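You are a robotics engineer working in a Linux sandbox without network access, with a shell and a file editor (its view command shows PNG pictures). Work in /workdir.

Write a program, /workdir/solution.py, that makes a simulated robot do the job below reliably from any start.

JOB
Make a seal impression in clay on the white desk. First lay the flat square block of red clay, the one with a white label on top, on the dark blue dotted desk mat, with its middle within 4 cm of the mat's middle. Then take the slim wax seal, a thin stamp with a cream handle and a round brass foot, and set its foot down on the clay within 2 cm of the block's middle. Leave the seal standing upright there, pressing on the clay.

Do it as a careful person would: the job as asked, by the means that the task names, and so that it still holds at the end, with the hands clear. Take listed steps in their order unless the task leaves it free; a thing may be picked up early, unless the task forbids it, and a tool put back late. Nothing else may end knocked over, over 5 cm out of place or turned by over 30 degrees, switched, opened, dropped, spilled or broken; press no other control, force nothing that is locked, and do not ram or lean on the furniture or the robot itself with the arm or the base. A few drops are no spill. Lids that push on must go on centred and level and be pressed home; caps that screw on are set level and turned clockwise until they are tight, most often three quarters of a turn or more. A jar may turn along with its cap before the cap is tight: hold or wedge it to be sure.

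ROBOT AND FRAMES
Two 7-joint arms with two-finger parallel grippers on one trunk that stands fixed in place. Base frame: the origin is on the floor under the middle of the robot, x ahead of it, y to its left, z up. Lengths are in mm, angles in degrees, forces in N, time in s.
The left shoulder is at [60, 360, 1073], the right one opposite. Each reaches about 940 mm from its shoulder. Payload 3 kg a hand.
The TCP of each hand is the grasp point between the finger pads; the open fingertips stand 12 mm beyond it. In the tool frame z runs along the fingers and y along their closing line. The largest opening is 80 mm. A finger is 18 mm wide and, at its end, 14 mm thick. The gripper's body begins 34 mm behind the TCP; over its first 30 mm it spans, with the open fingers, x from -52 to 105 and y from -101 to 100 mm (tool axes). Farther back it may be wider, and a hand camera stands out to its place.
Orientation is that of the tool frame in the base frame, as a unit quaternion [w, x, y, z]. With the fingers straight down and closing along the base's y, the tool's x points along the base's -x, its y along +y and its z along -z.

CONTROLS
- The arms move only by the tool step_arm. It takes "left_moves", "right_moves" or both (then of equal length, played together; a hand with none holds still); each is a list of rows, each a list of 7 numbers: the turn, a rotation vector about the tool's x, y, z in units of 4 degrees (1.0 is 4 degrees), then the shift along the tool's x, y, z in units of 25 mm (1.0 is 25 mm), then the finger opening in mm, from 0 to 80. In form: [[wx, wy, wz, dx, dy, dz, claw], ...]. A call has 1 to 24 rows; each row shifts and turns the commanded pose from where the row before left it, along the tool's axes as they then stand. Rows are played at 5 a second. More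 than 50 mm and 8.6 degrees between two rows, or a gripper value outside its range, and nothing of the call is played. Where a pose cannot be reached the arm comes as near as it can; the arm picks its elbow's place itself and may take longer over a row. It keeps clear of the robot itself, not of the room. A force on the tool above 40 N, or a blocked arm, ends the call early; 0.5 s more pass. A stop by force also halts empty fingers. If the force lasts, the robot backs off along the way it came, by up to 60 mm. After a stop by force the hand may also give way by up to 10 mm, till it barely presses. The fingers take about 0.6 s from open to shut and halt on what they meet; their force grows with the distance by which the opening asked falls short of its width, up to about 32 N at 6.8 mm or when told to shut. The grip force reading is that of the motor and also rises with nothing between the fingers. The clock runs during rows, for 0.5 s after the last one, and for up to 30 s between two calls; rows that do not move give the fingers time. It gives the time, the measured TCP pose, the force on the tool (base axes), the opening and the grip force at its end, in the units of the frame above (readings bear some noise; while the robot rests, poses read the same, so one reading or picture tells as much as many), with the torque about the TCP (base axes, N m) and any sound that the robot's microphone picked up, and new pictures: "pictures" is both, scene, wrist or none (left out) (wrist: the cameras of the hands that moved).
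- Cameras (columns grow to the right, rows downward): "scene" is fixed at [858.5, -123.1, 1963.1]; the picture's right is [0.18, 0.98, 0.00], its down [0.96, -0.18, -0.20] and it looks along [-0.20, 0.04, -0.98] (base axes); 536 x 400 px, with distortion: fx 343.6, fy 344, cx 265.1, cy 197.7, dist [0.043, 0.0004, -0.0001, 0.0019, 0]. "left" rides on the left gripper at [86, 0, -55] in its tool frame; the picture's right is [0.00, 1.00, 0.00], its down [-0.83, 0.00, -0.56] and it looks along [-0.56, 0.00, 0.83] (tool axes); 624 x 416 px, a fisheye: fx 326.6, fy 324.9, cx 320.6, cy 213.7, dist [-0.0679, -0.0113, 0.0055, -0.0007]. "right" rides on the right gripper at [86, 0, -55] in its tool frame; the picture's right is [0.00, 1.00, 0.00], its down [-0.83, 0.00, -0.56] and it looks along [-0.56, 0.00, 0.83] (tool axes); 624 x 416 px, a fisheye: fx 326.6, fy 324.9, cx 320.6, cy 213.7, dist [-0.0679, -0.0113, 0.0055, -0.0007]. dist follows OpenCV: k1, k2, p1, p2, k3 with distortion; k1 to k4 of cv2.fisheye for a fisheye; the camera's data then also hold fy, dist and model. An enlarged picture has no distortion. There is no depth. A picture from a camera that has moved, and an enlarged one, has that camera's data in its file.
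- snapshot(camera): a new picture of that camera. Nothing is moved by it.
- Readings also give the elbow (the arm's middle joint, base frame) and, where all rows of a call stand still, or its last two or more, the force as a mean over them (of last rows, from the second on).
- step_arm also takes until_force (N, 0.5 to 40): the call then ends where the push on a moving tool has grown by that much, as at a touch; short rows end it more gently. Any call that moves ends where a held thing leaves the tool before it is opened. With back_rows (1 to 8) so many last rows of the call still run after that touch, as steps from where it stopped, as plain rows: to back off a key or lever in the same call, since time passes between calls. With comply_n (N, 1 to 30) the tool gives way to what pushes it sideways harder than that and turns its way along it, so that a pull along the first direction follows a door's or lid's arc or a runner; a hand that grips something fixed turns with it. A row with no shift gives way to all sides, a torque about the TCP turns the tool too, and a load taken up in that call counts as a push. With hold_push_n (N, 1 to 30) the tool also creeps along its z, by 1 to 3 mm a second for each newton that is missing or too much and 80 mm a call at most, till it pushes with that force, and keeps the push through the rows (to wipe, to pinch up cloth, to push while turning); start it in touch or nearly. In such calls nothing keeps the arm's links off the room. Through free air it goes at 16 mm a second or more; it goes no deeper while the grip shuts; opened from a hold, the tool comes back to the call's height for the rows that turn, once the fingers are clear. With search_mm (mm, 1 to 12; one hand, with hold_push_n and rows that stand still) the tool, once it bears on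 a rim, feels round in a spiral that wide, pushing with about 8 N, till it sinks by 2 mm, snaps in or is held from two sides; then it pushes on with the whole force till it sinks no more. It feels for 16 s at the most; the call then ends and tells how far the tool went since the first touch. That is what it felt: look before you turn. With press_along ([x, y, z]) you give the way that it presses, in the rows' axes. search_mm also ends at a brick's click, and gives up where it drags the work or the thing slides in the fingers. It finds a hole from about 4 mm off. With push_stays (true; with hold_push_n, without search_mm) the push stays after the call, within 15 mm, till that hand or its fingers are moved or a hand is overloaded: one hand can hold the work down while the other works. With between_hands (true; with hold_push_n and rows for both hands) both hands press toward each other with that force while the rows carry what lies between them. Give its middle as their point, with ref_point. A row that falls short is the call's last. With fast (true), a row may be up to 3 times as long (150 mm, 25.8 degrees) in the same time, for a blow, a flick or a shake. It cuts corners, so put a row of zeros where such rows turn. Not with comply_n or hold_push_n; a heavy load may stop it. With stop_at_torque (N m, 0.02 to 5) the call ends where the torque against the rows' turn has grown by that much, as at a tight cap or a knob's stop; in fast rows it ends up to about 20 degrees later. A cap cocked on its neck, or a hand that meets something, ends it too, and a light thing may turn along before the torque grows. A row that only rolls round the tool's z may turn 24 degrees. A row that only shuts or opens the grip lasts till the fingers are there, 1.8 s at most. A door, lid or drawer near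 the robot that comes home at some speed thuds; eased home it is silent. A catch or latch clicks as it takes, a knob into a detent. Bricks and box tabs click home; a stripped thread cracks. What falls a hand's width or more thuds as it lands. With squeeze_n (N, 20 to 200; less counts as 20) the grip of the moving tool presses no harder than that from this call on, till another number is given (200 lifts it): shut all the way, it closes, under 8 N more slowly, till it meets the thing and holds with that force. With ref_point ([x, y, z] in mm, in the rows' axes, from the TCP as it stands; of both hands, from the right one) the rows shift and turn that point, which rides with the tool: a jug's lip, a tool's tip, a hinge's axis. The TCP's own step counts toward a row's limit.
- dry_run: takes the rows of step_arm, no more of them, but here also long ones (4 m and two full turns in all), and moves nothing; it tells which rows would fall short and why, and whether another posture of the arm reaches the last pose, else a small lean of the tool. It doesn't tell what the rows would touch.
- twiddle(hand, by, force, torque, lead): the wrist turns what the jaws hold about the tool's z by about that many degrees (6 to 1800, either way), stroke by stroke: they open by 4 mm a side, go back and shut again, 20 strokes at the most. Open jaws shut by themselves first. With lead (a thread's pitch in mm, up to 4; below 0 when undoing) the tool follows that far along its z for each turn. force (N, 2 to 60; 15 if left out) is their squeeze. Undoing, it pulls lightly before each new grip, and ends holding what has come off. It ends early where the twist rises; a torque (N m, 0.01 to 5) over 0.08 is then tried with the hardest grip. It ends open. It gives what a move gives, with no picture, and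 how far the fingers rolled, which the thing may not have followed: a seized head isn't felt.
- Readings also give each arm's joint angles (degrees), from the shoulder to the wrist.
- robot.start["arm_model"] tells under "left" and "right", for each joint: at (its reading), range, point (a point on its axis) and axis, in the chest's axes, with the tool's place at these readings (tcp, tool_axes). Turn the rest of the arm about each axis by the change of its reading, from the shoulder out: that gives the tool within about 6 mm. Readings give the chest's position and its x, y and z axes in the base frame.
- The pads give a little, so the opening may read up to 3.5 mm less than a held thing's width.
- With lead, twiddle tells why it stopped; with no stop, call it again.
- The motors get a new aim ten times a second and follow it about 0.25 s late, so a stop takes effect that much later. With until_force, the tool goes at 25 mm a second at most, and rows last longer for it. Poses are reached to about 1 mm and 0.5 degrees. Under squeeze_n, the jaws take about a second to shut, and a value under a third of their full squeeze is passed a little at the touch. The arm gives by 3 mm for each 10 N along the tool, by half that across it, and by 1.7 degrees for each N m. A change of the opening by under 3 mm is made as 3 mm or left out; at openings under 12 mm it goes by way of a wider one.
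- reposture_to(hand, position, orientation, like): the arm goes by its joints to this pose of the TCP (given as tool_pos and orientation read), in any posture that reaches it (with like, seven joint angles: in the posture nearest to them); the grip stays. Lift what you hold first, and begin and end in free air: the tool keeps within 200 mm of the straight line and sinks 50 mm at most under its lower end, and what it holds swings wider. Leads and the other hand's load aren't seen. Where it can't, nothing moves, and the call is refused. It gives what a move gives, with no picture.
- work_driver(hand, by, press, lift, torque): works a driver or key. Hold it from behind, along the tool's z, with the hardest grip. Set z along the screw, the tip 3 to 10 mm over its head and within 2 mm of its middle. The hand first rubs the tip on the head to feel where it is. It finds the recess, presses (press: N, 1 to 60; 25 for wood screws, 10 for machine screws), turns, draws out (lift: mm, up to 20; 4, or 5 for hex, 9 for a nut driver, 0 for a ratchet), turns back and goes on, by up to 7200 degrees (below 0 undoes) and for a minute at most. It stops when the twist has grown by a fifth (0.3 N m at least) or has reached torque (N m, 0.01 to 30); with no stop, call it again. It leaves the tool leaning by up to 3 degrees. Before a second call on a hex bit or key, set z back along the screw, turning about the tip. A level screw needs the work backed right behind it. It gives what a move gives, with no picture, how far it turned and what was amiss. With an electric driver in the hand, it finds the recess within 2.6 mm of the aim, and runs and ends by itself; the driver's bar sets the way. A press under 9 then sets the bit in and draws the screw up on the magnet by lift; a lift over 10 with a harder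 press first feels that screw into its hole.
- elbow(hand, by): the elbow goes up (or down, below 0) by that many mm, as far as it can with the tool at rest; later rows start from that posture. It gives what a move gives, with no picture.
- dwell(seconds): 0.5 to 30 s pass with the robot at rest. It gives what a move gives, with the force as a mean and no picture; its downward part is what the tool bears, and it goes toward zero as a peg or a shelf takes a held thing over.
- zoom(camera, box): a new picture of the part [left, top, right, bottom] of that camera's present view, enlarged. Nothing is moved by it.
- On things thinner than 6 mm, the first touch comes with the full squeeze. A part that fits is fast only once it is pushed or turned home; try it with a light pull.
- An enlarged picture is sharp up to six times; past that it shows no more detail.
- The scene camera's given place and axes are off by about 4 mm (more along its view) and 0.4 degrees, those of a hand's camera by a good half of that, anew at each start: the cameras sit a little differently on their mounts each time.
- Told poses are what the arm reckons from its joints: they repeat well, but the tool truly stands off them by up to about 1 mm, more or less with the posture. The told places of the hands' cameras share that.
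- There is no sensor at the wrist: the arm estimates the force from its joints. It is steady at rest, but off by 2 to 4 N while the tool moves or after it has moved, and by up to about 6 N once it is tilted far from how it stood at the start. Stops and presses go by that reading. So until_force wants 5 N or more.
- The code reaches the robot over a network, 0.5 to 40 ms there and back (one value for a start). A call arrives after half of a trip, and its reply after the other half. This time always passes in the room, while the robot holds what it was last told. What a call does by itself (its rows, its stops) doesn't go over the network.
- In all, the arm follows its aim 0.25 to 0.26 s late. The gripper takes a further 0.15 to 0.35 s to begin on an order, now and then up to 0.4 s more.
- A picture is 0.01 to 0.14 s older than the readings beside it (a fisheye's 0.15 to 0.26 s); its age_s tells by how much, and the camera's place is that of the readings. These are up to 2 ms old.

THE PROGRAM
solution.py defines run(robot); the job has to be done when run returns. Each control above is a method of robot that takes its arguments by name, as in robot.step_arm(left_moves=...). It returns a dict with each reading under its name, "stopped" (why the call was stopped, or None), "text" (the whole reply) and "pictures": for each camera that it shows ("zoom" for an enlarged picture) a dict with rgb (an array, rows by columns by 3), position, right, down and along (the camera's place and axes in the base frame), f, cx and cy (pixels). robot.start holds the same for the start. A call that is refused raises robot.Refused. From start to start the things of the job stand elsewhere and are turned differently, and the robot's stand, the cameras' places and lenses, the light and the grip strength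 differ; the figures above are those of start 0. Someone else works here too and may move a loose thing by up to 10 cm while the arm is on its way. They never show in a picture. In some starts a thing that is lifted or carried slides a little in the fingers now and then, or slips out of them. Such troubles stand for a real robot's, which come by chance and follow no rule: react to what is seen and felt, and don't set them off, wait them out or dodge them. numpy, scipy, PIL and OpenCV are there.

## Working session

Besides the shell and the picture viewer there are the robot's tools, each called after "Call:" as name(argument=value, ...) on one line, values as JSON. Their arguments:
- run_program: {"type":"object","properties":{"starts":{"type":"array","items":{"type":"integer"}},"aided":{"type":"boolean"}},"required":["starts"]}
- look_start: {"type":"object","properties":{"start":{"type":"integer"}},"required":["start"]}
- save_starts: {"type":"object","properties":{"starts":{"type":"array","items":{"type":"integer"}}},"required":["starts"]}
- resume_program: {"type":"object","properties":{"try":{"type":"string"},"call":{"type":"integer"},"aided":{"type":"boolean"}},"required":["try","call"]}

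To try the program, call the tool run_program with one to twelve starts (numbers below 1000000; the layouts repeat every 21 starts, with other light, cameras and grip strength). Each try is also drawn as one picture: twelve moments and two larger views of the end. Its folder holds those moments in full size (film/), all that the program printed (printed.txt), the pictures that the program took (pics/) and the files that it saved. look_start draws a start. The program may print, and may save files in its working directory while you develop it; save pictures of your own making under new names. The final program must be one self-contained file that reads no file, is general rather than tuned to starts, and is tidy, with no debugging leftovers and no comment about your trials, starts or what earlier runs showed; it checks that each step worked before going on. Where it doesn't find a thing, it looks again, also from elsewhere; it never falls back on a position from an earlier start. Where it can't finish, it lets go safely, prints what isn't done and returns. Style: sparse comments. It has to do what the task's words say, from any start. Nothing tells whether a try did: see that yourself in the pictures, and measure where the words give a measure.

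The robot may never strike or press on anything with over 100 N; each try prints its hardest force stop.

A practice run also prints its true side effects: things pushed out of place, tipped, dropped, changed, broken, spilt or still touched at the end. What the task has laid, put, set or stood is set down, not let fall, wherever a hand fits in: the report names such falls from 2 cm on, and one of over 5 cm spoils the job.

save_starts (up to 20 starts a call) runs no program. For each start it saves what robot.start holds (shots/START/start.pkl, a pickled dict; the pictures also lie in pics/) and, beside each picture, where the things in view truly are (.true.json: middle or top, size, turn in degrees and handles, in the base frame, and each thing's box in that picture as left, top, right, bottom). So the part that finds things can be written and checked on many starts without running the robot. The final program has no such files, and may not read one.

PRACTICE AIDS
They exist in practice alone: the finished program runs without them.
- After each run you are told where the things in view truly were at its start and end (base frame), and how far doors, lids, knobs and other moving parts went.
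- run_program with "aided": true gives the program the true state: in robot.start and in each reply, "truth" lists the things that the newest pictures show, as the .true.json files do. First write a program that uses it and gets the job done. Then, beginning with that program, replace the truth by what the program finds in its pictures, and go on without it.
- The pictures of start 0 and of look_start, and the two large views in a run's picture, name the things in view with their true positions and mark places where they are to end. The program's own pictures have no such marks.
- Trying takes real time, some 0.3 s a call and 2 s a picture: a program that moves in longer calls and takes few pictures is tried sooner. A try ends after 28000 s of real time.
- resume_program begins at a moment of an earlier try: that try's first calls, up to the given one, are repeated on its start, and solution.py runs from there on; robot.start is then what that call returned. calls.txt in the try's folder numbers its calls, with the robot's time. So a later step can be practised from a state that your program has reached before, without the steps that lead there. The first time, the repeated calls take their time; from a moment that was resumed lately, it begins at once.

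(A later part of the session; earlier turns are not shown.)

```bash
cd /workdir && cat src/p5_plans.py src/p6_job.py
```

```text
# ---------------------------------------------------------------- plans

HAND = hand_skin(OPEN)


def clay_skin(clay):
    half = CLAY_SIDE / 2
    skin = box_skin(np.array([[-half, -half, 0], [half, half, CLAY_THICK]]))
    return clay.middle + skin @ np.array([heading(clay.yaw), heading(clay.yaw + 90), UP])


def tip_drop(lean):
    """How far the fingertips' lowest edge is under the TCP."""
    return 12 * np.cos(np.radians(lean)) + 9 * np.abs(np.sin(np.radians(lean)))


def coming_down(arm, poses):
    """Each pose with a place to look from and a place just above it before it."""
    return np.stack([arm.raised(poses, 100, 55), arm.raised(poses, 38, 10), poses], 1)


def clay_grasps(arm, clay):
    """Ways to take the block by two sides, with their costs; leaning gives reach."""
    face, askew, lean, short = grid((-90, 0, 90), range(-15, 16, 5), range(6, 47, 4), (0, 6, 12)).T
    ahead = arm.camera_ahead + arm.outward(clay.middle)
    yaw = ahead + wrap(clay.yaw - ahead, 90) + face + askew
    places = clay.middle - short[:, None] * heading(yaw) + (3.5 + tip_drop(lean))[:, None] * UP
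    costs = np.abs(askew) + 0.4 * np.abs(lean - 22) + 0.5 * short + 0.08 * np.abs(yaw - ahead)
    return coming_down(arm, np.c_[places, yaw, lean, 0 * yaw]), costs


def clay_slides(arm, clay, shift):
    """Ways to slide the block by the shift with one fingertip on its top."""
    options = grid((-1, 1), range(-60, 61, 12), range(8, 57, 8), (0, 12), (0, 9, 15, 19, 22))
    finger, turn, lean, roll, short = options.T
    outward = arm.outward(clay.middle)
    spots = clay.middle + CLAY_THICK * UP - short[:, None] * heading(outward)
    poses = np.c_[spots, arm.camera_ahead + outward + turn, lean, finger * roll]
    tips = np.c_[np.full(len(lean), -9), finger * (47 + roll / 2), np.full(len(lean), 12)]
    poses = shifted(poses, -(frames(poses) @ tips[..., None])[..., 0])
    plans = np.concatenate([coming_down(arm, poses), shifted(poses, shift)[:, None]], 1)
    return plans, 0.3 * np.abs(lean - 26) + 0.1 * np.abs(turn) + 0.3 * roll + 0.06 * short ** 2


def clay_routes(arm, way):
    """Ways to lift the held block and carry it this far, straight or with a bend."""
    options = grid((0.25, 0.5, 0.75), range(-120, 121, 30), (CLAY_LIFT, 32, 46))
    across = heading(bearing(way) + 90)
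    routes = [shifted(arm.pose, np.array([0 * way, part * way + aside * across, way]) + lift * UP)
              for part, aside, lift in options]
    return routes, 0.04 * np.abs(options[:, 1]) + 2 * options[:, 2]


def seal_grasps(arm, seal):
    """Ways to take the seal by its handle; a lying one, if possible, leaning so that it can be stood up."""
    knob = seal.foot + SEAL_GRIP * seal.axis
    behind = 180 + arm.outward(knob)
    if seal.upright:
        turn, lean = grid(range(-90, 91, 15), range(-45, 0, 10)).T
        yaw, places = behind + turn, np.tile(knob, (len(turn), 1))
        costs = 0.2 * np.abs(turn) + 0.5 * np.abs(lean + 15)
    else:
        askew = wrap(bearing(seal.axis) - behind)
        options = grid((-360, -180, 0, 180, 360), (-25, -10, 10, 25))
        if abs(askew) < 70 and seal.axis[2] > -0.1:
            options = np.r_[options, [[-180 * arm.sign, 45]]]
        yaw, lean = behind + askew + options[:, 0], options[:, 1]
        places = knob + (2.5 - FOOT_RADIUS + tip_drop(lean))[:, None] * UP
        costs = (lean < 45) * (50 + 0.05 * np.abs(yaw - behind + 45 * arm.sign) + 0.3 * np.abs(lean))
    return coming_down(arm, np.c_[places, yaw, lean, 0 * yaw]), costs


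def uprighted(arm, axis):
    """The hand's angles with which this axis of the held thing would point up."""
    turn = Rotation.from_rotvec(unit(np.cross(axis, UP)) * np.arccos(axis[2].clip(-1, 1)))
    return angles_of(turn * Rotation.from_matrix(frames(arm.pose)), arm.pose[3])


def seal_routes(arm, foot, lift, target, endings):
    """Ways for the foot, a point of the tool frame, to the target and down from it, one for each ending's angles."""
    start = arm.pose[:3] + frames(arm.pose) @ foot + lift * UP
    distance, back = apart(start, target), heading(bearing(start - target))
    low, high = (target + min(distance, d) * back for d in (170, 100))
    low[2] = start[2]
    routes = []
    for final in endings:
        middle = final if distance > 170 else arm.pose[3:]
        stops = [np.r_[start, arm.pose[3:]], np.r_[low, middle], np.r_[high, middle], np.r_[target, final]]
        landing = shifted(stops[-1], -(SEAL_LIFT + CLAY_THICK) * UP)
        routes.append(placing(np.r_[path(stops, 22), [landing]], foot))
    return routes


def ranked(room, arm, plans, costs, skin=HAND, margin=8):
    """The plans that seem in reach and stay clear, cheapest first; a near miss adds to the cost."""
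    queue = sorted((cost, False, k) for k, cost in enumerate(costs))
    while queue:
        cost, checked, k = heappop(queue)
        if checked:
            yield cost, plans[k]
        elif arm.may_reach(plans[k][1:]).all():
            gaps = room.around(path(plans[k], 15), skin)
            if gaps.min() >= margin:
                heappush(queue, (cost + np.mean(np.maximum(30 - gaps, 0) ** 2) / 6, True, k))


# ---------------------------------------------------------------- the job

class Job:
    ROUNDS = 20
    CLAY_TOLERANCE, SEAL_TOLERANCE = 28, 13

    def __init__(self, robot):
        self.robot = robot
        self.arms = [Arm(robot, "left"), Arm(robot, "right")]
        self.scene, self.scene_error = None, np.zeros(3)
        self.mat = None
        self.obstacles, self.room = None, Room()
        self.barred = []
        self.seal_handled = False
        self.missing = "the clay is not on the mat's middle and the seal is not on it"

    def do(self):
        for _ in range(self.ROUNDS):
            try:
                if self.next_step():
                    break
            except (Setback, self.robot.Refused) as trouble:
                print("Setback:", trouble)
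        for arm in self.arms:
            try:
                self.withdraw(arm)
            except (Setback, self.robot.Refused) as trouble:
                print(f"The {arm.side} hand is not clear:", trouble)
        print("Not done: " + self.missing if self.missing else "Done: the seal stands on the clay.")

    def next_step(self):
        """Take stock with both hands clear and do what is due; tells whether the job is done."""
        for arm in self.arms:
            self.withdraw(arm)
        self.locate_mat()
        clay = self.search("clay", lambda view: find_clay(view, self.mat), [self.scene])
        laid = apart(clay.middle, self.mat.middle) < self.CLAY_TOLERANCE
        self.missing = ("the seal is not on the clay" if laid
                        else "the clay is not on the mat's middle with the seal on it")
        if not laid and not self.seal_handled:
            self.lay_clay(clay)
            return False
        seal, clay = self.search("seal", lambda view: self.both(view, clay))
        offset = apart(seal.foot, clay.middle)
        if laid and seal.upright and offset < self.SEAL_TOLERANCE:
            self.missing = None
            return True
        if laid or offset < 130:
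            self.move_seal(seal, clay, laid)
        else:
            self.lay_clay(clay)
        return False

    # looking

    def overhead(self, picture):
        view = View.of(picture)
        view.position += self.scene_error
        return view

    def locate_mat(self):
        """From above; failing that, with the hands' cameras from high up."""
        self.scene = self.overhead(self.robot.snapshot(camera="scene")["pictures"]["scene"])
        self.mat = find_mat(self.scene) or self.mat
        for height, arm in product((370, 450), self.arms):
            if self.mat is None:
                self.travel(arm, np.array([460, 90 * arm.sign, DESK + height, 180, 0, 0]))
                self.mat = find_mat(arm.look())
                self.withdraw(arm)
        if self.mat is None:
            raise Setback("the mat is not to be seen")

    def views(self):
        """Enlarged parts of the desk from above, then looks with each hand."""
        along = lengthwise(self.mat)
        height, width = self.scene.rgb.shape[:2]
        for offset, ahead, size in ((0, 0, 130), (350, 110, 290), (-350, 110, 290), (0, 110, 290)):
            place = self.mat.middle + offset * along + [ahead, 0, 0]
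            half = np.array([width / height, 1]) * size / self.scene.mm_per_pixel(place)
            middle = self.scene.project(place).clip(half, [width, height] - half)
            box = [int(edge) for edge in np.r_[middle - half, middle + half]]
            yield self.overhead(self.robot.zoom(camera="scene", box=box)["pictures"]["zoom"])
        for arm in self.arms:
            for offset, back in ((400, 40), (120, 120), (300, 160)):
                place = self.mat.middle + arm.sign * offset * along + [-back, 0, 240]
                self.travel(arm, np.r_[place, 180, 0, 0])
                yield arm.look()
            self.withdraw(arm)

    def search(self, name, find, first=()):
        for view in chain(first, self.views()):
            found = find(view)
            if found is not None:
                for arm in self.arms:
                    self.withdraw(arm)
                return found
        raise Setback(f"the {name} is not to be seen")

    def both(self, view, clay):
        """Seal and clay as one view has them, so that its error drops out of their distance."""
        clay = find_clay(view, self.mat, clay.middle) or clay
        seal = find_seal(view, self.mat, clay)
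        return seal and (seal, clay)

    def survey(self, arm, clay):
        """Map what stands around the clay from well back; returns the clay as seen from there."""
        outward = arm.outward(clay.middle)
        lookout = arm.raised(np.r_[clay.middle, arm.camera_ahead + outward, 67, 0], 270, 205)
        inward = -50 * arm.sign * heading(outward + 90)
        arm.move(np.r_[arm.pose[:3], lookout[3], 0, 0])
        views = []
        for aside, lower in ((0, 0), (1, 0), (1, 1), (0, 1)):
            arm.move(shifted(arm.raised(lookout, -30 * lower, 40 * lower), aside * inward))
            views.append(arm.look())
        seen = find_clay(views[0], self.mat, clay.middle) or find_clay(views[-1], self.mat, clay.middle) or clay
        if apart(seen.middle, clay.middle) < 30:
            error = (seen.middle - clay.middle) * [1, 1, 0]
            self.scene_error += error
            self.mat = Slab(self.mat.middle + error, self.mat.yaw)
        self.obstacles = obstacle_points(views, self.mat, seen)
        self.room = Room(self.obstacles)
        return seen

    def true_camera(self, arm, seal, see):
        """Measure the hand camera's error, which turns with the hand; returns the seal without it."""
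        first, turns, error = arm.pose, np.array([80, -80, 55, -55]), np.zeros(3)
        spins = Rotation.from_euler("z", turns[:, None], degrees=True).as_matrix()
        others = np.c_[seal.foot + spins @ (first[:3] - seal.foot), first[3:] + np.outer(turns, [1, 0, 0])]
        plan = self.choose(arm, [np.array([first, other]) for other in others], range(4))
        if plan is not None:
            arm.move(plan[1])
            again = see(arm.look(), seal)
            if again is not None and apart(again.foot, seal.foot) < 14:
                spin = frames(arm.pose) @ frames(first).T
                error[:2] = np.linalg.solve((spin - np.eye(3))[:2, :2], (again.foot - seal.foot)[:2])
        arm.camera_error = error @ frames(first)
        return Seal(seal.foot - error, seal.axis)

    # moving

    def by_distance(self, place):
        return sorted(self.arms, key=lambda arm: apart(arm.shoulder, place))

    def choose(self, arm, plans, costs, room=None, **options):
        fresh = (plan for _, plan in ranked(room or self.room, arm, plans, costs, **options)
                 if not any(np.linalg.norm(plan - pose, axis=1).min() < 22 for pose in self.barred))
        return next((plan for plan in islice(fresh, 15) if arm.reaches(plan)), None)

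    def travel(self, arm, goal):
        """Go to the goal, by a way farther up and back where the straight one is tight."""
        if np.linalg.norm(goal - arm.pose) < 5:
            return
        detours = grid((0, 40, 90), (0, 70, 150))
        plans = [np.array([arm.pose, arm.raised(arm.pose, *d), arm.raised(goal, *d), goal]) for d in detours]
        margin = min(8, self.room.around(arm.pose, HAND) - 2)
        for _, plan in ranked(self.room, arm, plans, 0.05 * detours.sum(1), margin=margin):
            arm.move(*plan[1:], step=30)
            return
        raise Setback(f"the {arm.side} arm finds no free way")

    def withdraw(self, arm):
        """Set down what the hand holds, and take the hand back to its place beside the mat."""
        if arm.holds():
            arm.feel(arm.raised(arm.pose, -70))
            arm.grip(OPEN)
        if arm.pose[2] < DESK + 95:
            arm.move(arm.raised(arm.pose, 42), step=12)
        if arm.claw != OPEN:
            arm.grip(OPEN)
        yaw = np.clip(arm.pose[3], *sorted([180, arm.camera_ahead]))
        home = np.r_[arm.shoulder[:2] + [400, 20 * arm.sign], DESK + 240, yaw, 0, 0]
        try:
            self.travel(arm, home)
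        except Stuck:
            arm.unwind(home)

    def close_in(self, arm, thing, see, plan):
        """Come to just above a thing, looking at each stage and starting over where it has moved."""
        for _ in range(6):
            self.travel(arm, plan(thing)[0])
            guess, thing = thing, see(arm.look(), thing)
            if thing is None:
                raise Setback("the hand's camera doesn't find the thing where it was")
            if apart(thing[0], guess[0]) > 25:
                continue
            if isinstance(thing, Seal) and arm.camera_error is None:
                thing = self.true_camera(arm, thing, see)
            stops = plan(thing)
            self.travel(arm, stops[0])
            arm.move(stops[1], step=20)
            seen = see(arm.look(), thing)
            if seen is not None and not has_moved(thing, seen, 7):
                return seen, shifted(stops, seen[0] - thing[0])
            arm.move(stops[0], step=20)
            thing = seen or thing
        raise Setback("the thing doesn't stay where it is seen")

    def take(self, arm, thing, see, stops, widths):
        arm.move(stops[1])
        if arm.feel(stops[2], force=8) and arm.pose[2] > stops[2][2] + 3:
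            self.barred.append(stops[2])
            raise Setback("something is in the hand's way")
        seen = see(arm.look(), thing)
        if seen is not None and has_moved(thing, seen, 9):
            raise Setback("the thing has moved")
        arm.grip(0)
        if not widths[0] < arm.width < widths[1]:
            arm.grip(OPEN)
            raise Setback("the fingers didn't get a proper hold")

    def carry(self, arm, poses):
        arm.move(*poses, step=22)
        if not arm.holds():
            raise Setback("the thing slipped out of the fingers")

    # the clay

    def lay_clay(self, clay):
        def see(view, last):
            return find_clay(view, self.mat, last.middle)

        def plan(block):
            return self.plan_for_clay(arm, block)

        arm = self.by_distance(clay.middle)[0]
        if self.obstacles is None:
            clay = self.survey(arm, clay)
        clay, stops = self.close_in(arm, clay, see, plan)
        if len(stops) == 4:
            self.slide(arm, stops)
            return
        self.take(arm, clay, see, stops, (50, 62))

        frame = frames(arm.pose)
        held = Slab(arm.pose[:3] + (((clay.middle - arm.pose[:3]) @ frame) * [1, 0, 1]) @ frame.T, arm.pose[3])
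        skin = np.concatenate([hand_skin(CLAY_SIDE), (clay_skin(held) - arm.pose[:3]) @ frame])
        plans, costs = clay_routes(arm, (self.mat.middle - held.middle) * [1, 1, 0])
        margin = min(8, self.room.around(plans[0][0], skin) - 2)
        route = self.choose(arm, plans, costs, skin=skin, margin=margin)
        if route is None:
            self.barred.append(stops[2])
            raise Setback("there is no free way to the mat with this hold")
        bottom = arm.pose[2] - clay.middle[2] + DESK - 6
        self.carry(arm, route)
        if not arm.feel(np.r_[arm.pose[:2], bottom, arm.pose[3:]]):
            raise Setback("the clay didn't touch the mat")
        arm.grip(OPEN)

    def plan_for_clay(self, arm, clay):
        """Stops for a grasp or, where none is free and in reach, for sliding the block to a better place."""
        stops = self.choose(arm, *clay_grasps(arm, clay))
        if stops is not None:
            return stops
        skin, spots = clay_skin(clay), []
        for angle, length in grid(range(0, 360, 20), (35, 70, 105)):
            shift = length * heading(angle)
            place = clay.middle + shift
            gaps = self.room.clearance(skin + np.linspace(0, 1, 9)[:, None, None] * shift).min(1)
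            climbs = clay.middle[2] == DESK and over_mat(self.mat, skin + shift, 4).any()
            if gaps.min() >= min(8, gaps[0] - 1) and gaps[-1] >= 8 and not climbs:
                plans, costs = clay_grasps(arm, Slab(place, clay.yaw))
                easy = costs < 16
                cost, _ = next(ranked(self.room, arm, plans[easy, 1:], costs[easy], margin=14), (150, None))
                cost += 0.05 * length + 0.1 * apart(place, arm.shoulder) - 0.2 * min(gaps[-1], 60)
                spots.append((cost, shift))
        for _, shift in sorted(spots, key=lambda spot: spot[0])[:8]:
            stops = self.choose(arm, *clay_slides(arm, clay, shift))
            if stops is not None:
                return stops
        self.barred.clear()
        self.obstacles = None
        raise Setback("the hand can't get at the clay")

    def slide(self, arm, stops):
        touch, end = stops[2:]
        arm.move(arm.raised(touch, 12), step=12)
        if not arm.feel(arm.raised(touch, -6), force=5) or arm.pose[2] > touch[2] + 5:
            self.barred.append(touch)
            raise Setback("the fingertip didn't come down on the clay")
        pressing = arm.raised(arm.pose, -1.5)
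        arm.move(pressing, pressing + end - touch, step=8)

    # the seal

    def move_seal(self, seal, clay, laid):
        """Stand the seal on the clay or, if it lies or the clay is out of place, on the mat's end."""
        def see(view, last):
            return find_seal(view, self.mat, clay, last)

        def grasp(hand, thing):
            return self.choose(hand, *seal_grasps(hand, thing), room=room, margin=3)

        def plan(thing):
            stops = grasp(arm, thing)
            if stops is None:
                self.barred.clear()
                raise Setback("no hand can get at the seal")
            return stops

        room = Room(np.concatenate([clay_skin(clay)] + [self.obstacles] * (self.obstacles is not None)))
        near, far = self.by_distance(seal.foot + [0, 250, 0])
        arm = far if grasp(near, seal) is None else near
        seal, stops = self.close_in(arm, seal, see, plan)
        self.seal_handled = True
        self.take(arm, seal, see, stops, (14, 26))

        foot = (seal.foot - arm.pose[:3]) @ frames(arm.pose) * [1, 0, 1]
        over = clay.middle + (CLAY_THICK + SEAL_LIFT) * UP
        aside = np.r_[(self.mat.middle + 240 * lengthwise(self.mat))[:2], over[2]]
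        if laid and seal.upright:
            self.carry_seal(arm, foot, seal.axis, SEAL_LIFT, over)
            if not self.press(arm, clay, foot):
                self.carry_seal(arm, foot, UP, 0, aside)
        else:
            lift = max(over[2] - seal.foot[2], 0) + FOOT_RADIUS * (1 - seal.axis[2])
            self.carry_seal(arm, foot, seal.axis, lift, aside)

    def carry_seal(self, arm, foot, axis, lift, target):
        """Bring the seal to the target upright or, where the hold rules that out, lying ready to be stood up."""
        angles = uprighted(arm, axis)
        if axis[2] > 0.9 or arm.pose[4] > 40:
            turns = np.array([0, 20, -20, 40, -40, 65, -65])
            angles[0] = arm.outward(target) + 180
        else:
            turns = grid((-360, 0, 360), (0, -20, 20)).sum(1)
            angles = arm.pose[3:] + [wrap(self.arms[0].outward(target) + 210 - bearing(axis)), 0, 0]
            target = target + FOOT_RADIUS * UP
        routes = seal_routes(arm, foot, lift, target, angles + np.outer(turns, [1, 0, 0]))
        route = self.choose(arm, routes, 0.2 * np.abs(turns), skin=hand_skin(20), margin=4)
        if route is None:
            self.barred.append(arm.pose)
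            raise Setback("there is no way to carry the seal with this hold")
        self.carry(arm, route[:-1])

    def press(self, arm, clay, foot):
        """Press the foot on the clay's middle, correcting what has slid; tells whether the clay was there."""
        level = (arm.pose[:3] + frames(arm.pose) @ foot)[2]
        for touches in range(5):
            view = arm.look()
            if not arm.holds():
                raise Setback("the seal slipped out of the fingers")
            seen = find_clay(view, self.mat, clay.middle)
            if not touches and (seen is None or apart(seen.middle, clay.middle) > 30):
                return False
            clay, grip = seen or clay, arm.pose[:3]
            seal = find_held_seal(view, grip, level) or Seal(np.r_[grip[:2], level], UP)
            leans = seal.axis[2] < np.cos(np.radians(7 if touches else 18))
            if touches and apart(seal.foot, clay.middle) < 8 and not leans:
                break
            clear = 10 if touches else 0
            over = np.r_[clay.middle[:2], level + clear, uprighted(arm, seal.axis) if leans else arm.pose[3:]]
            self.carry(arm, [arm.raised(arm.pose, clear), placing(over, (seal.foot - grip) @ frames(arm.pose))])
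            if not arm.feel(arm.raised(arm.pose, -SEAL_LIFT - 10), force=7):
                raise Setback("the seal didn't touch the clay")
            level = clay.middle[2] + CLAY_THICK
        arm.move(arm.raised(arm.pose, -3))
        arm.move(arm.raised(arm.pose, 2))
        arm.grip(OPEN)
        return True


def has_moved(before, after, limit):
    if isinstance(before, Seal):
        turned = before.axis @ after.axis < 0.95
        limit *= 1 if before.upright else 2.5
    else:
        turned = abs(wrap(before.yaw - after.yaw, 90)) > 6
    return turned or apart(before[0], after[0]) > limit


def run(robot):
    Job(robot).do()
```

```bash
cd /workdir && cat src/p2_vision.py; cat dev_log.py; cat mk.sh; cat build.sh
```

```text
# ---------------------------------------------------------------- pictures

class View:
    """A white-balanced picture and its camera."""

    def __init__(self, rgb, position, axes, focal, centre, dist=None, fisheye=False):
        self.rgb, self.position, self.axes = rgb, position, axes
        self.focal, self.centre, self.dist, self.fisheye = focal, centre, dist, fisheye

    @classmethod
    def of(cls, picture):
        rgb = picture["rgb"].astype(np.float32)
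        pixels = rgb[::3, ::3].reshape(-1, 3)
        pale = pixels[pixels.min(1) >= 0.68 * pixels.max(1)]
        if len(pale) > 100:
            white = np.median(pale[pale.sum(1) >= np.percentile(pale.sum(1), 90)], 0)
            rgb *= 200 / np.maximum(white, 40)
        axes = np.array([picture[k] for k in ("right", "down", "along")], float)
        focal = np.array([picture["f"], picture.get("fy", picture["f"])])
        return cls(rgb, np.array(picture["position"], float), axes, focal,
                   np.array([picture["cx"], picture["cy"]]), picture.get("dist"),
                   picture.get("model") == "fisheye")

    def project(self, points):
        x, y, z = np.moveaxis((points - self.position) @ self.axes.T, -1, 0)
        k = self.dist
        if self.fisheye:
            r = np.maximum(np.hypot(x, y), 1e-9)
            t = np.minimum(np.arctan2(r, z), 1.4)
            scale = t * np.polyval([k[3], k[2], k[1], k[0], 1], t * t) / r
            a, b = x * scale, y * scale
        else:
            a, b = x / np.maximum(z, 1e-6), y / np.maximum(z, 1e-6)
            if k is not None:
                r2 = a * a + b * b
                g = np.polyval([k[4], k[1], k[0], 1], r2)
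                a, b = (a * g + 2 * k[2] * a * b + k[3] * (r2 + 2 * a * a),
                        b * g + 2 * k[3] * a * b + k[2] * (r2 + 2 * b * b))
        return np.stack([a, b], -1) * self.focal + self.centre

    def rays(self, pixels):
        flat = (np.asarray(pixels, float) - self.centre) / self.focal
        if self.dist is not None:
            undistort = cv2.fisheye.undistortPoints if self.fisheye else cv2.undistortPoints
            flat = undistort(flat.reshape(-1, 1, 2), np.eye(3), np.array(self.dist, float)).reshape(flat.shape)
        return flat @ self.axes[:2] + self.axes[2]

    def on_level(self, pixels, z):
        rays = self.rays(pixels)
        return self.position + rays * ((z - self.position[2]) / np.minimum(rays[..., 2], -1e-6))[..., None]

    def sample(self, points, image=None):
        """The image at a 2-D array of points in space; zero outside the picture."""
        at = self.project(points).astype(np.float32)
        return cv2.remap(self.rgb if image is None else image, at, None, cv2.INTER_LINEAR)

    def mm_per_pixel(self, point):
        return np.linalg.norm(point - self.position) / self.focal[0]

    def facing(self, point, focal, size):
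        """The same picture as a plain pinhole camera turned toward the point would take it."""
        along = unit(point - self.position)
        down = unit(np.cross(along, self.axes[0]))
        out = View(None, self.position, np.array([np.cross(down, along), down, along]),
                   np.array([focal, focal]), (np.array(size) - 1) / 2)
        out.rgb = self.sample(self.position + 100 * out.rays(pixel_grid(size)))
        return out


def pixel_grid(size):
    return np.stack(np.meshgrid(np.arange(size[0]), np.arange(size[1])), -1)


def disc(diameter):
    n = int(diameter) // 2 * 2 + 1
    return cv2.getStructuringElement(cv2.MORPH_ELLIPSE, (n, n))


def is_red(rgb):
    r, g, b = np.moveaxis(rgb, -1, 0)
    return (r - np.maximum(g, b) > 0.45 * r + 5) & (g - b < 0.13 * r)


def is_blue(rgb):
    return rgb[..., 2] > 1.08 * rgb[..., :2].max(-1)


def is_white(rgb):
    return (rgb.min(-1) > 0.6 * rgb.max(-1)) & (rgb.max(-1) > 70)


def brassiness(rgb):
    r, g, b = np.moveaxis(rgb, -1, 0)
    return (ramp((g - b) / (r + 15), 0.2, 0.36) * (r > 0.97 * g)).astype(np.float32)


def blobs(view, mask, z):
    """Place on the level z and visible area (mm2) of each patch of the mask."""
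    _, _, stats, middles = cv2.connectedComponentsWithStats(mask.astype(np.uint8))
    for area, middle in zip(stats[1:, cv2.CC_STAT_AREA], middles[1:]):
        if area >= 4:
            place = view.on_level(middle, z)
            yield place, area * view.mm_per_pixel(place) ** 2


def on_desk(place):
    return 350 < place[0] < 1150 and abs(place[1]) < 900


def climb(score, tries, steps):
    """Best score and parameters, searched from the tries on in ever finer steps."""
    for scale in (1, 0.5, 0.25, 0.125, 0):
        scores = score(tries)
        order = np.argsort(-scores)[:6]
        best = scores[order[0]], tries[order[0]]
        tries = (tries[order, None] + scale * grid(*[(-s, 0, s) for s in steps])).reshape(-1, len(steps))
    return best


def find_mat(view):
    """The mat, as the rectangle that its dots fill, or None if a part of it is hidden."""
    step, size = 2.0, (900, 450)
    above = View(None, np.array([700, 0, DESK + MAT_THICK + 1000]), np.array([[0, -1, 0], [-1, 0, 0], -UP]),
                 np.full(2, 1000 / step), np.array(size) / 2)
    shade = view.sample(above.on_level(pixel_grid(size), DESK + MAT_THICK)).min(-1)
    shade = cv2.GaussianBlur(shade, (0, 0), 2 / step)
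    ground = cv2.morphologyEx(shade, cv2.MORPH_OPEN, disc(20 / step))
    bright = cv2.dilate(shade, disc(14 / step)) - ground
    spots = (shade - ground > 0.5 * bright) & (bright > 0.22 * ground + 10)
    _, _, stats, middles = cv2.connectedComponentsWithStats(np.uint8(spots))
    extents = stats[:, 2:4] * step
    dots = above.on_level(middles[(extents.min(1) >= 6) & (extents.max(1) <= 20)], DESK + MAT_THICK)
    if len(dots) < 120:
        return None

    def depths(p):
        """How far each dot is inside each of the four sides."""
        axes = np.stack([heading(p[:, 2]), heading(p[:, 2] + 90)], -1)
        local = (dots - p[:, None] * [1, 1, 0]) @ axes
        return np.tile(MAT_SIZE / 2, 2) + np.concatenate([local, -local], -1)

    x, y, _ = np.median(dots, 0)
    shifts = np.arange(-90, 91, 18.0)
    _, best = climb(lambda p: np.sqrt(ramp(depths(p).min(-1), -4, 26)).sum(1),
                    grid(x + shifts, y + shifts, np.arange(-90, 90, 5.0)), (10, 10, 2.5))
    inside = depths(best[None])[0]
    inside = inside[inside.min(1) > 0]
    if len(inside) < 120 or (inside < 30).sum(0).min() < 5:
        return None
    return Slab(np.array([*best[:2], DESK]), best[2])


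def clay_corners(middle, yaw):
    half, bevel = CLAY_SIDE / 2, 2.0
    local = np.concatenate([grid((-a, a), (-b, b), (1.0, CLAY_THICK - 1.0))
                            for a, b in ((half, half - bevel), (half - bevel, half))])
    return middle + local @ np.array([heading(yaw), heading(yaw + 90), UP])


def fit_clay(view, seed, level):
    """Match the block's outline to the red patch at the seed; returns (misfit in mm, block)."""
    step = 0.6
    local = view.facing(seed, np.linalg.norm(seed - view.position) / step, (260, 260))
    red = cv2.morphologyEx(is_red(local.rgb).astype(np.uint8), cv2.MORPH_OPEN, disc(3))
    _, labels = cv2.connectedComponents(cv2.dilate(red, disc(30 / step)))
    rows, columns = np.nonzero(red)
    if len(rows) < 600:
        return np.inf, None
    nearest = np.argmin(np.hypot(rows - 130, columns - 130))
    mine = labels[rows, columns] == labels[rows[nearest], columns[nearest]]
    hull = cv2.convexHull(np.stack([columns[mine], rows[mine]], -1).astype(np.int32))[:, 0]
    inside = cv2.fillConvexPoly(np.zeros_like(red), hull, 1) > 0
    if not (0.35 < red[inside].mean() < 0.93 and is_white(local.rgb)[inside].mean() > 0.08):
        return np.inf, None
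    ways = heading(np.arange(0, 360, 10.0))[:, :2].T
    seen = (hull @ ways).max(0)

    def block(p):
        return Slab(np.array([p[0], p[1], level]), wrap(p[2], 90))

    def misfit(p):
        outline = (local.project(clay_corners(*block(p))) @ ways).max(0)
        return np.r_[(outline - seen) * step + p[3], p[3]]

    start = local.on_level((hull.min(0) + hull.max(0)) / 2, level + CLAY_THICK / 2)
    fit = min((optimize.least_squares(misfit, [*start[:2], yaw, 0], loss="cauchy")
               for yaw in (0, 30, 60)), key=lambda f: f.cost)
    shown = np.sort(fit.fun)[:-9]  # one corner may be hidden
    return np.abs(shown).mean() + max(fit.x[3] - 1.5, 0), block(fit.x)


def find_clay(view, mat, near=None):
    patches = [p for p, area in blobs(view, is_red(view.rgb), DESK + CLAY_THICK)
               if 120 < area < 6000 and on_desk(p) and (near is None or apart(p, near) < 170)]
    fits = [fit_clay(view, p, level_at(mat, p)) for p in patches]
    misfit, clay = min(fits, key=lambda f: f[0], default=(np.inf, None))
    if clay is None or misfit > 0.7 + 0.2 * view.mm_per_pixel(clay.middle):
        return None
    return clay


def seal_scores(view, feet, axes):
    """How well the handle's outline and the brass foot of each supposed seal show in the view."""
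    feet, axes = feet[:, None], axes[:, None]
    sight = unit(feet + FOOT_THICK * axes - view.position)
    slant = (axes * sight).sum(-1, keepdims=True)
    side = unit(np.cross(axes, sight))
    front, onward = unit(slant * axes - sight), unit(axes - slant * sight)
    gap = max(1.2, 1.5 * view.mm_per_pixel(feet[0, 0]))

    heights = np.arange(26.0, 75.0, 4.0)[:, None]
    radii, stations = np.interp(heights, *HANDLE.T), feet + heights * axes
    turn = np.radians(np.arange(-60, 61, 30))[:, None]
    dome = np.sin(turn) * side + np.cos(turn) * onward
    outline = np.concatenate([stations + radii * side, stations - radii * side, feet + 69 * axes + 11 * dome], 1)
    outward = np.concatenate([side + 0 * stations, -side + 0 * stations, dome], 1)
    inner, outer = (view.sample(outline + s * gap * outward) for s in (-1, 1))
    step = (inner - outer) / (inner + outer + 30).mean(-1, keepdims=True)
    contrast = np.abs(step.mean(-1)) + 2 * np.abs(step[..., 0] - step[..., 2])
    pale = ramp(inner.min(-1) / (inner.max(-1) + 1), 0.45, 0.65) * (inner[..., 2] < 1.15 * inner[..., 0])
    edges = (pale * contrast / (contrast + 0.06)).mean(1)

    # The foot's side mirrors what it stands on, so its face counts for more.
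    turn = np.radians(np.arange(15, 360, 30))[:, None]
    ring, near = np.sin(turn) * side + np.cos(turn) * front, np.cos(turn) > 0
    face = np.where(slant < 0, FOOT_THICK, 0)
    rim = np.where(near, FOOT_THICK - face, face) * axes + FOOT_RADIUS * ring
    normal = unit(ring - sight * (ring * sight).sum(-1, keepdims=True))
    within = np.concatenate([face * axes + r * ring for r in (FOOT_RADIUS - gap, 7)]
                            + [FOOT_THICK / 2 * axes + FOOT_RADIUS * ring[:, near[:, 0]], [[12], [18]] * axes], 1)
    beyond = np.concatenate([rim + d * normal for d in (gap, 2 * gap + 1.5)], 1)
    to_handle = within[:, :, None] - (stations - feet)[:, None, ::2]
    off_sight = np.linalg.norm(np.cross(to_handle, sight[:, None]), axis=-1)
    shown = (off_sight > radii[::2, 0]).all(-1) | (slant[..., 0] > -0.8)
    weights = shown * np.r_[np.ones(24), np.full(6, 0.7), 1, 1] + 1e-3
    brass = brassiness(view.rgb)
    return (edges + np.average(view.sample(feet + within, brass), 1, weights)
            - view.sample(feet + beyond, brass).mean(1))


def fit_seal(view, build, tries, steps):
    """Search the parameters that build() turns into feet and axes; returns (score, seal)."""
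    score, best = climb(lambda p: seal_scores(view, *build(p)), tries, steps)
    feet, axes = build(best[None])
    return score, Seal(feet[0], axes[0])


def fit_standing(view, foot):
    shifts = np.arange(-10, 11, 2.0)
    return fit_seal(view, lambda p: (foot + np.pad(p, ((0, 0), (0, 1))), UP + 0 * p[:, :1]),
                    grid(shifts, shifts), (1, 1))


def fit_lying(view, spot, slope):
    def build(p):
        axes = unit(heading(p[:, 2]) - slope * UP)
        return spot + p * [1, 1, 0] - 6 * axes, axes

    shifts = np.arange(-7.5, 8, 2.5)
    return fit_seal(view, build, grid(shifts, shifts, np.arange(0, 360, 4.0)), (1.2, 1.2, 2))


def find_seal(view, mat, clay, last=None):
    """The seal, standing or lying, on the desk, the mat or the clay; in doubt, as it was last seen."""
    fits, likely = [], UP if last is None else last.axis
    for spot, area in blobs(view, brassiness(view.rgb) > 0.6, DESK + FOOT_THICK):
        if not (60 < area < 1300 and over_mat(mat, spot, 300)) or (last is not None and apart(spot, last.foot) > 170):
            continue
        around = view.sample(spot + np.array([22, 30])[:, None, None] * heading(np.arange(0, 360, 10.0)))
        if (is_white(around) | is_red(around) | is_blue(around) & over_mat(mat, spot, 40)).mean() < 0.5:
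            continue
        pixel, level, top = view.project(spot), level_at(mat, spot), clay.middle[2] + CLAY_THICK
        offset = apart(view.on_level(pixel, top + FOOT_THICK), clay.middle)
        for z in [top] * int(offset < 42) + [level] * int(offset > 20):
            fits += [fit_standing(view, view.on_level(pixel, z + FOOT_THICK) - FOOT_THICK * UP),
                     fit_lying(view, view.on_level(pixel, z + FOOT_RADIUS), (z - level) / SEAL_GRIP)]
    score, seal = max(fits, key=lambda f: f[0] + 0.15 * (f[1].axis @ likely > 0.9), default=(0, None))
    return seal if score > 0.95 else None


def find_held_seal(view, grip, level):
    """The seal hanging from the grip with its foot at this level."""
    def build(p):
        feet = np.c_[grip[:2] + p, np.full(len(p), level)]
        return feet, unit(grip - feet)

    shifts = np.arange(-39, 40, 3.0)
    score, seal = fit_seal(view, build, grid(shifts, shifts), (1.5, 1.5))
    return seal if score > 0.7 else None

import pickle, sys, time, builtins, traceback
LOG=[]; 
def note(*a): LOG.append(' '.join(str(x) for x in a))
def print(*a): note('PRINT',*a); builtins.print(*a)
def _r(x):
    if x is None: return None
    if isinstance(x,np.ndarray): return np.round(x,1).tolist()
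    if isinstance(x,tuple): return [_r(y) for y in x]
    return round(float(x),1)
class Spy:
    def __init__(s,robot): s.r=robot; s.start=robot.start; s.Refused=robot.Refused; s.n=0; s.T={}; s.pics=[]; s.seen(robot.start)
    def seen(s,r):
        now={t['name']:t for t in r.get('truth',[])}; s.T.update(now)
        return ' '.join(f"{n[:4]}{now[n]['centre']}y{now[n]['yaw']}t{now[n]['tilt']}" for n in('clay block','wax seal') if n in now)
    def __getattr__(s,name):
        def call(**kw):
            s.n+=1; f=sys._getframe(1); names=[]
            while f and f.f_code.co_name not in('next_step','do','run'): names.append(f.f_code.co_name); f=f.f_back
            r=getattr(s.r,name)(**kw); h='left' if 'left_moves' in kw else 'right'
            tag='<'.join(n for n in names if n not in('play','<genexpr>'))
            if name=='step_arm':
                w,x,y,z=r[h+'_orientation']
                note(s.n,tag,r['t'],h[0],r[h+'_tool_pos'],_r(angles_of(Rotation.from_quat([x,y,z,w]),180)),'F',r[h+'_ft_force'],'w',r[h+'_grip_width'],(r['stopped'] or '')[:70],s.seen(r),[(k,r[k]) for k in r if 'sound' in k and r[k]] or '')
            elif name=='dry_run': note(s.n,tag,r['text'][:200].replace('\n',' '))
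            else: note(s.n,tag,name,s.seen(r))
            return r
        return call
def spy_on(name):
    f=globals()[name]
    def g(*a,**k):
        t=time.time(); r=f(*a,**k); note('   ',name,_r(r),round(time.time()-t,1)); KEEP.append((name,dict(vars(a[0]),rgb=a[0].rgb.astype(np.float16)),[tuple(x) if isinstance(x,tuple) else x for x in a[1:]],r and tuple(r),dict(SPY[0].T))); return r
    globals()[name]=g
KEEP=[]; SPY=[]
for _n in('find_mat','find_clay','find_seal','find_held_seal'): spy_on(_n)
_choose=Job.choose
def choose(self,arm,plans,costs,**k):
    t=time.time(); r=_choose(self,arm,plans,costs,**k)
    note('    choose',len(plans),r is not None and (_r(r[min(2,len(r)-1)]),_r(r[-1]),_r(k.get('room',self.room).around(path(r,15),k.get('skin',HAND)).min())),round(time.time()-t,1)); return r
Job.choose=choose
def prepare(job): pass
def run(robot):
    spy=Spy(robot); SPY.append(spy); job=Job(spy)
    try:
        prepare(job); job.do()
    except Exception: note(traceback.format_exc()); raise
    finally:
        open('log.txt','w').write('\n'.join(LOG)+'\n'); pickle.dump((KEEP,job.obstacles,job.mat and tuple(job.mat)),open('keep.pkl','wb'))
cd /workdir; sh build.sh; cat prog.py dev_log.py dev_fault.py > solution.py; echo "FAULTS=$1" >> solution.py
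cd /workdir; cat src/p*.py > prog.py
```

```bash
cd /workdir && cp solution.py v028.py && cat runs/028_start1003/printed.txt; sed -n 40,100p runs/028_start1003/calls.txt | cut -c1-200; cat runs/028_start1006/printed.txt; sed -n 40,110p runs/028_start1006/calls.txt | cut -c1-160
```

```text
Setback: the fingers didn't get a proper hold
Setback: the fingers didn't get a proper hold
Setback: the fingers didn't get a proper hold
Done: the seal stands on the clay.
40 63.6 s zoom
41 63.6 s zoom
42 63.6 s zoom
43 65.8 s step_arm
44 66.8 s step_arm
45 69.3 s step_arm
46 69.7 s dry_run
47 69.7 s dry_run
48 72.0 s step_arm
49 72.9 s step_arm
50 73.4 s dry_run
51 76.3 s step_arm
52 77.2 s step_arm
53 77.7 s dry_run
54 80.8 s step_arm
55 82.1 s step_arm
56 83.0 s step_arm
57 84.1 s step_arm
58 86.4 s step_arm
59 87.3 s step_arm
60 89.3 s step_arm
61 90.8 s step_arm
62 92.1 s step_arm
63 95.2 s step_arm
64 95.2 s snapshot
65 95.5 s zoom
66 95.6 s zoom
67 95.6 s zoom
68 95.7 s zoom
69 98.6 s step_arm
70 99.5 s step_arm
71 102.8 s step_arm
72 103.0 s dry_run
73 103.0 s dry_run
74 105.3 s step_arm
75 106.3 s step_arm
76 106.7 s dry_run
77 108.2 s step_arm
78 109.5 s step_arm
79 110.4 s step_arm
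80 111.7 s step_arm
81 113.8 s step_arm
82 114.7 s step_arm
83 116.8 s step_arm
84 118.3 s step_arm
85 119.6 s step_arm
86 122.7 s step_arm
87 122.7 s snapshot
88 123.0 s zoom
89 123.1 s zoom
90 123.1 s zoom
91 123.1 s zoom
92 125.3 s step_arm
93 126.2 s step_arm
94 128.9 s step_arm
95 129.3 s dry_run
96 129.3 s dry_run
97 131.6 s step_arm
98 132.5 s step_arm
99 133.0 s dry_run
100 134.5 s step_arm
Setback: the fingers didn't get a proper hold
Setback: the thing slipped out of the fingers
Done: the seal stands on the clay.
40 64.5 s step_arm
41 64.9 s dry_run
42 68.0 s step_arm
43 69.3 s step_arm
44 70.2 s step_arm
45 72.0 s step_arm
46 72.0 s dry_run
47 73.5 s step_arm
48 74.5 s step_arm
49 74.9 s dry_run
50 76.4 s step_arm
51 77.7 s step_arm
52 78.6 s step_arm
53 79.8 s step_arm
54 81.8 s step_arm
55 82.8 s step_arm
56 86.5 s step_arm
57 88.0 s step_arm
58 89.3 s step_arm
59 92.2 s step_arm
60 92.2 s snapshot
61 92.6 s zoom
62 92.7 s zoom
63 93.3 s dry_run
64 93.4 s dry_run
65 95.3 s step_arm
66 96.2 s step_arm
67 96.6 s dry_run
68 98.1 s step_arm
69 99.4 s step_arm
70 100.3 s step_arm
71 102.3 s step_arm
72 102.3 s dry_run
73 103.8 s step_arm
74 104.7 s step_arm
75 105.3 s dry_run
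76 106.6 s step_arm
77 107.5 s step_arm
78 108.6 s step_arm
79 110.7 s step_arm
80 111.6 s step_arm
81 115.5 s step_arm
82 115.5 s dry_run
83 117.3 s step_arm
84 118.2 s step_arm
85 119.5 s step_arm
86 120.8 s step_arm
87 123.3 s step_arm
88 123.3 s snapshot
89 123.6 s zoom
90 123.7 s zoom
91 124.1 s dry_run
92 124.2 s dry_run
93 129.5 s step_arm
94 130.2 s step_arm
95 131.1 s step_arm
96 131.5 s dry_run
97 132.6 s step_arm
98 133.9 s step_arm
99 134.8 s step_arm
100 136.0 s step_arm
101 138.1 s step_arm
102 139.0 s step_arm
103 142.7 s step_arm
104 142.7 s dry_run
105 148.0 s step_arm
106 151.4 s step_arm
107 153.9 s step_arm
108 154.8 s step_arm
109 156.5 s step_arm
110 157.8 s step_arm
```

```bash
cd /workdir && sh build.sh; cat prog.py dev_log.py > solution.py; cat lg.py brief.py; cat dev_fault.py
```

```text
import sys,re
for d in sys.argv[1:]:
    print('==',d)
    for l in open(f'runs/{d}/log.txt'):
        l=l.rstrip()
        if 'every row is in reach' in l: continue
        l=re.sub(r'(\d)\.0\b',r'\1',l); l=re.sub(r'(\d\d)\.\d\b',r'\1',l); l=l.replace(', ',',')
        l=re.sub(r'^(\d+ \w+(<\w+)?(<\w+)?)[<\w]*',r'\1',l)
        print(l[:170])
import sys,re,glob,numpy as np
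for d in sorted(sum((glob.glob('runs/'+a+'*') for a in sys.argv[1:]),[])):
    print('==',d); last={}
    for l in open(f'{d}/log.txt'):
        l=l.rstrip(); show=l.startswith('PRINT') or 'Error' in l or (l.strip().startswith('choose') and 'False' in l) or ('sound' in l) or ('stopped' in l and 'changed by as' not in l)
        if l.strip().startswith('choose') and 'False' not in l:
            n=int(l.split()[1]); show=n>60
        for n,p,y,t in re.findall(r'(clay|wax )\[([^\]]*)\]y(\S+?)t(\d+)',l):
            p=np.array(eval(p))
            if n in last and (np.linalg.norm(p-last[n][0])>4 or abs(int(t)-last[n][1])>3): show=True
            last[n]=p,int(t)
        if 'None' in l and 'find' in l: show=True
        if show:
            l=re.sub(r'(\d)\.0\b',r'\1',l); l=re.sub(r'(\d\d)\.\d\b',r'\1',l); l=l.replace(', ',','); l=re.sub(r' F \[[^\]]*\]','',l); l=l.replace('the force on the tool changed by as muc','')
            print(re.sub(r'^(\d+ \w+(<\w+)?(<\w+)?)[<\w]*',r'\1',l)[:190])

def knock(job,arm,at,direction,z,length=75,before=35):
    d=heading(np.float64(direction)); yaw=180+arm.outward(at)
    job.withdraw(arm); arm.grip(0); arm.claw=1
    a=np.r_[(at-before*d)[:2],z,yaw,0,0]
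    arm.move(arm.raised(a,110),a); arm.move(shifted(a,length*d),step=14); arm.move(arm.raised(arm.pose,100)); arm.grip(OPEN)
    job.robot.dwell(seconds=4); note('PRINT fault injected')
def prepare(job):
    spy=job.robot; truth=lambda n: np.array(spy.T[n]['centre'])
    kind,direction=FAULTS[int(truth('wax seal')[0])]
    done=[]
    if kind=='topple_start':
        knock(job,job.arms[0],truth('wax seal'),direction,825,length=50); job.seal_handled=False
    if kind in('topple_end','shove_end'):
        real=job.move_seal
        def move_seal(*a,**k):
            real(*a,**k)
            if not done:
                done.append(1); job.robot.snapshot(camera='scene')
                if kind=='topple_end': knock(job,job.arms[0],truth('wax seal'),direction,843,length=50)
        job.move_seal=move_seal
    if kind in('shove_clay','shove_carry'):
        real=job.move_seal if kind=='shove_clay' else job.press
        def f(*a,**k):
            if not done:
                done.append(1)
                if kind=='shove_clay': knock(job,job.arms[1],truth('clay block'),direction,770,length=110,before=65)
                else:
                    arm=job.arms[0]; here=arm.pose; arm.move(shifted(here,np.array([0,260,0]))); w=job.withdraw
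                    knock(job,job.arms[1],truth('clay block'),direction,770,length=110,before=65); w(job.arms[1]); arm.move(here)
            return real(*a,**k)
        setattr(job,real.__name__,f)
    if kind=='drop_seal':
        real=job.carry
        def carry(arm,poses):
            if arm.side=='left' and not done:
                done.append(1); p=path([arm.pose,*poses],22); rows=arm.rows(p[:direction+3])
                for r in rows[direction-2:]: r[6]=34
                arm.play(rows); arm.grip(0); note('PRINT fault injected'); raise Setback('slipped')
            return real(arm,poses)
        job.carry=carry
    if kind=='blind':
        for n in direction:
            def wrapf(f): return lambda view,*a,**k: f(view,*a,**k) if view.fisheye else None
            globals()[n]=wrapf(globals()[n])
    if kind=='unwind':
        real=job.travel
        def travel(arm,goal):
            if abs(goal[2]-990)<1 and arm.pose[2]<900 and arm.side not in done: done.append(arm.side); raise Stuck('x')
            return real(arm,goal)
        job.travel=travel
```

Call:
run_program(starts=[1003,1006], aided=true)

```text
start 1003: the program ran to its end; ended at 135 s after 96 calls; force stops 0; side effects: none; picture: runs/029_start1003/film.png
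truly, at the start (base frame, mm): clay block middle [899.0, -423.0, 758.0], turned -54.0 degrees; dotted desk mat middle [633.0, -125.0, 751.0], turned 180.0 degrees; wax seal middle [641.0, 261.0, 790.0], turned 149.0 degrees; note pad middle [620.0, -510.0, 774.0], turned 171.0 degrees; order pad middle [640.0, -518.0, 766.0], turned -176.0 degrees; spiral sketchbook middle [635.0, -520.0, 756.0], turned 177.0 degrees; binder clip middle [935.0, 31.0, 756.0], turned 158.0 degrees; staple box middle [870.0, -120.0, 794.0], turned 180.0 degrees; binder clip middle [938.0, 1.0, 756.0], turned 174.0 degrees; stapler arm middle [933.0, -66.0, 792.0], turned to -0.0 degrees (shut 0.0, open 6.0); clip case lid middle [980.0, 36.0, 771.0], turned to -0.0 degrees (shut 0.0, open 110.0); binder clip middle [980.0, 35.0, 756.0], turned -176.0 degrees; clip case middle [980.0, 35.0, 759.0], turned -175.0 degrees; binder clip middle [983.0, 5.0, 756.0], turned -160.0 degrees; stapler middle [940.0, -65.0, 765.0], turned -84.0 degrees
truly, at the end (base frame, mm): clay block middle [641.0, -119.0, 761.0], turned -65.0 degrees; dotted desk mat middle [633.0, -125.0, 751.0], turned -180.0 degrees; wax seal middle [641.0, -119.0, 809.0], turned 120.0 degrees; note pad middle [620.0, -510.0, 774.0], turned 171.0 degrees; order pad middle [640.0, -518.0, 766.0], turned -176.0 degrees; spiral sketchbook middle [635.0, -520.0, 756.0], turned 177.0 degrees
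truly, parts that move: stapler arm turns from 0 (shut) to 6 (open) degrees: -0 at the start, -0 to -0 on the way, -0 at the end; clip case lid turns from 0 (shut) to 110 (open) degrees: -0 at the start, -0 to -0 on the way, -0 at the end; pen case lid turns from 0 (shut) to 110 (open) degrees: -0 at the start, -0 to -0 on the way, -0 at the end; desk lamp power button slides from 0 (shut) to 2 (open) mm: -0 at the start, -0 to -0 on the way, -0 at the end
Setback: the fingers didn't get a proper hold
Done: the seal stands on the clay.

start 1006: the program ran to its end; ended at 177 s after 136 calls; force stops 0; side effects: none; picture: runs/029_start1006/film.png
truly, at the start (base frame, mm): clay block middle [884.0, -347.0, 758.0], turned 155.0 degrees; dotted desk mat middle [633.0, -25.0, 751.0], turned 180.0 degrees; wax seal middle [614.0, 333.0, 790.0], turned -139.0 degrees; note pad middle [620.0, -410.0, 774.0], turned 171.0 degrees; order pad middle [640.0, -418.0, 766.0], turned -176.0 degrees; spiral sketchbook middle [635.0, -420.0, 756.0], turned 177.0 degrees; staple box middle [870.0, -20.0, 794.0], turned 180.0 degrees; stapler arm middle [933.0, 34.0, 792.0], turned to -0.0 degrees (shut 0.0, open 6.0); fineliner middle [639.0, -655.0, 791.0], turned -177.0 degrees; pen case lid middle [640.0, -669.0, 805.0], turned to -0.0 degrees (shut 0.0, open 110.0); spiral diary middle [630.0, -650.0, 775.0], turned 176.0 degrees; binder clip middle [933.0, 161.0, 756.0], turned -157.0 degrees; binder clip middle [935.0, 131.0, 756.0], turned 158.0 degrees; binder clip middle [938.0, 101.0, 756.0], turned 174.0 degrees; fineliner middle [640.0, -670.0, 791.0], turned -177.0 degrees; pen case middle [640.0, -670.0, 793.0], turned -177.0 degrees
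truly, at the end (base frame, mm): clay block middle [640.0, -19.0, 761.0], turned 155.0 degrees; dotted desk mat middle [633.0, -25.0, 751.0], turned 180.0 degrees; wax seal middle [636.0, -17.0, 809.0], turned -175.0 degrees; note pad middle [620.0, -410.0, 774.0], turned 171.0 degrees; order pad middle [640.0, -418.0, 766.0], turned -176.0 degrees; spiral sketchbook middle [635.0, -420.0, 756.0], turned 177.0 degrees; fineliner middle [639.0, -655.0, 791.0], turned -177.0 degrees; spiral diary middle [630.0, -650.0, 775.0], turned 176.0 degrees; pen case lid middle [640.0, -669.0, 805.0], turned to -0.0 degrees (shut 0.0, open 110.0); fineliner middle [640.0, -670.0, 791.0], turned -177.0 degrees; pen case middle [640.0, -670.0, 793.0], turned -177.0 degrees; card folder middle [640.0, -650.0, 758.0], turned -178.0 degrees; fineliner middle [641.0, -685.0, 791.0], turned -177.0 degrees
truly, parts that move: stapler arm turns from 0 (shut) to 6 (open) degrees: -0 at the start, -0 to -0 on the way, -0 at the end; pen case lid turns from 0 (shut) to 110 (open) degrees: -0 at the start, -0 to -0 on the way, -0 at the end; desk lamp power button slides from 0 (shut) to 2 (open) mm: -0 at the start, -0 to -0 on the way, -0 at the end; clip case lid turns from 0 (shut) to 110 (open) degrees: -0 at the start, -0 to -0 on the way, -0 at the end
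Setback: the thing doesn't stay where it is seen
Setback: the fingers didn't get a proper hold
Done: the seal stands on the clay.
```

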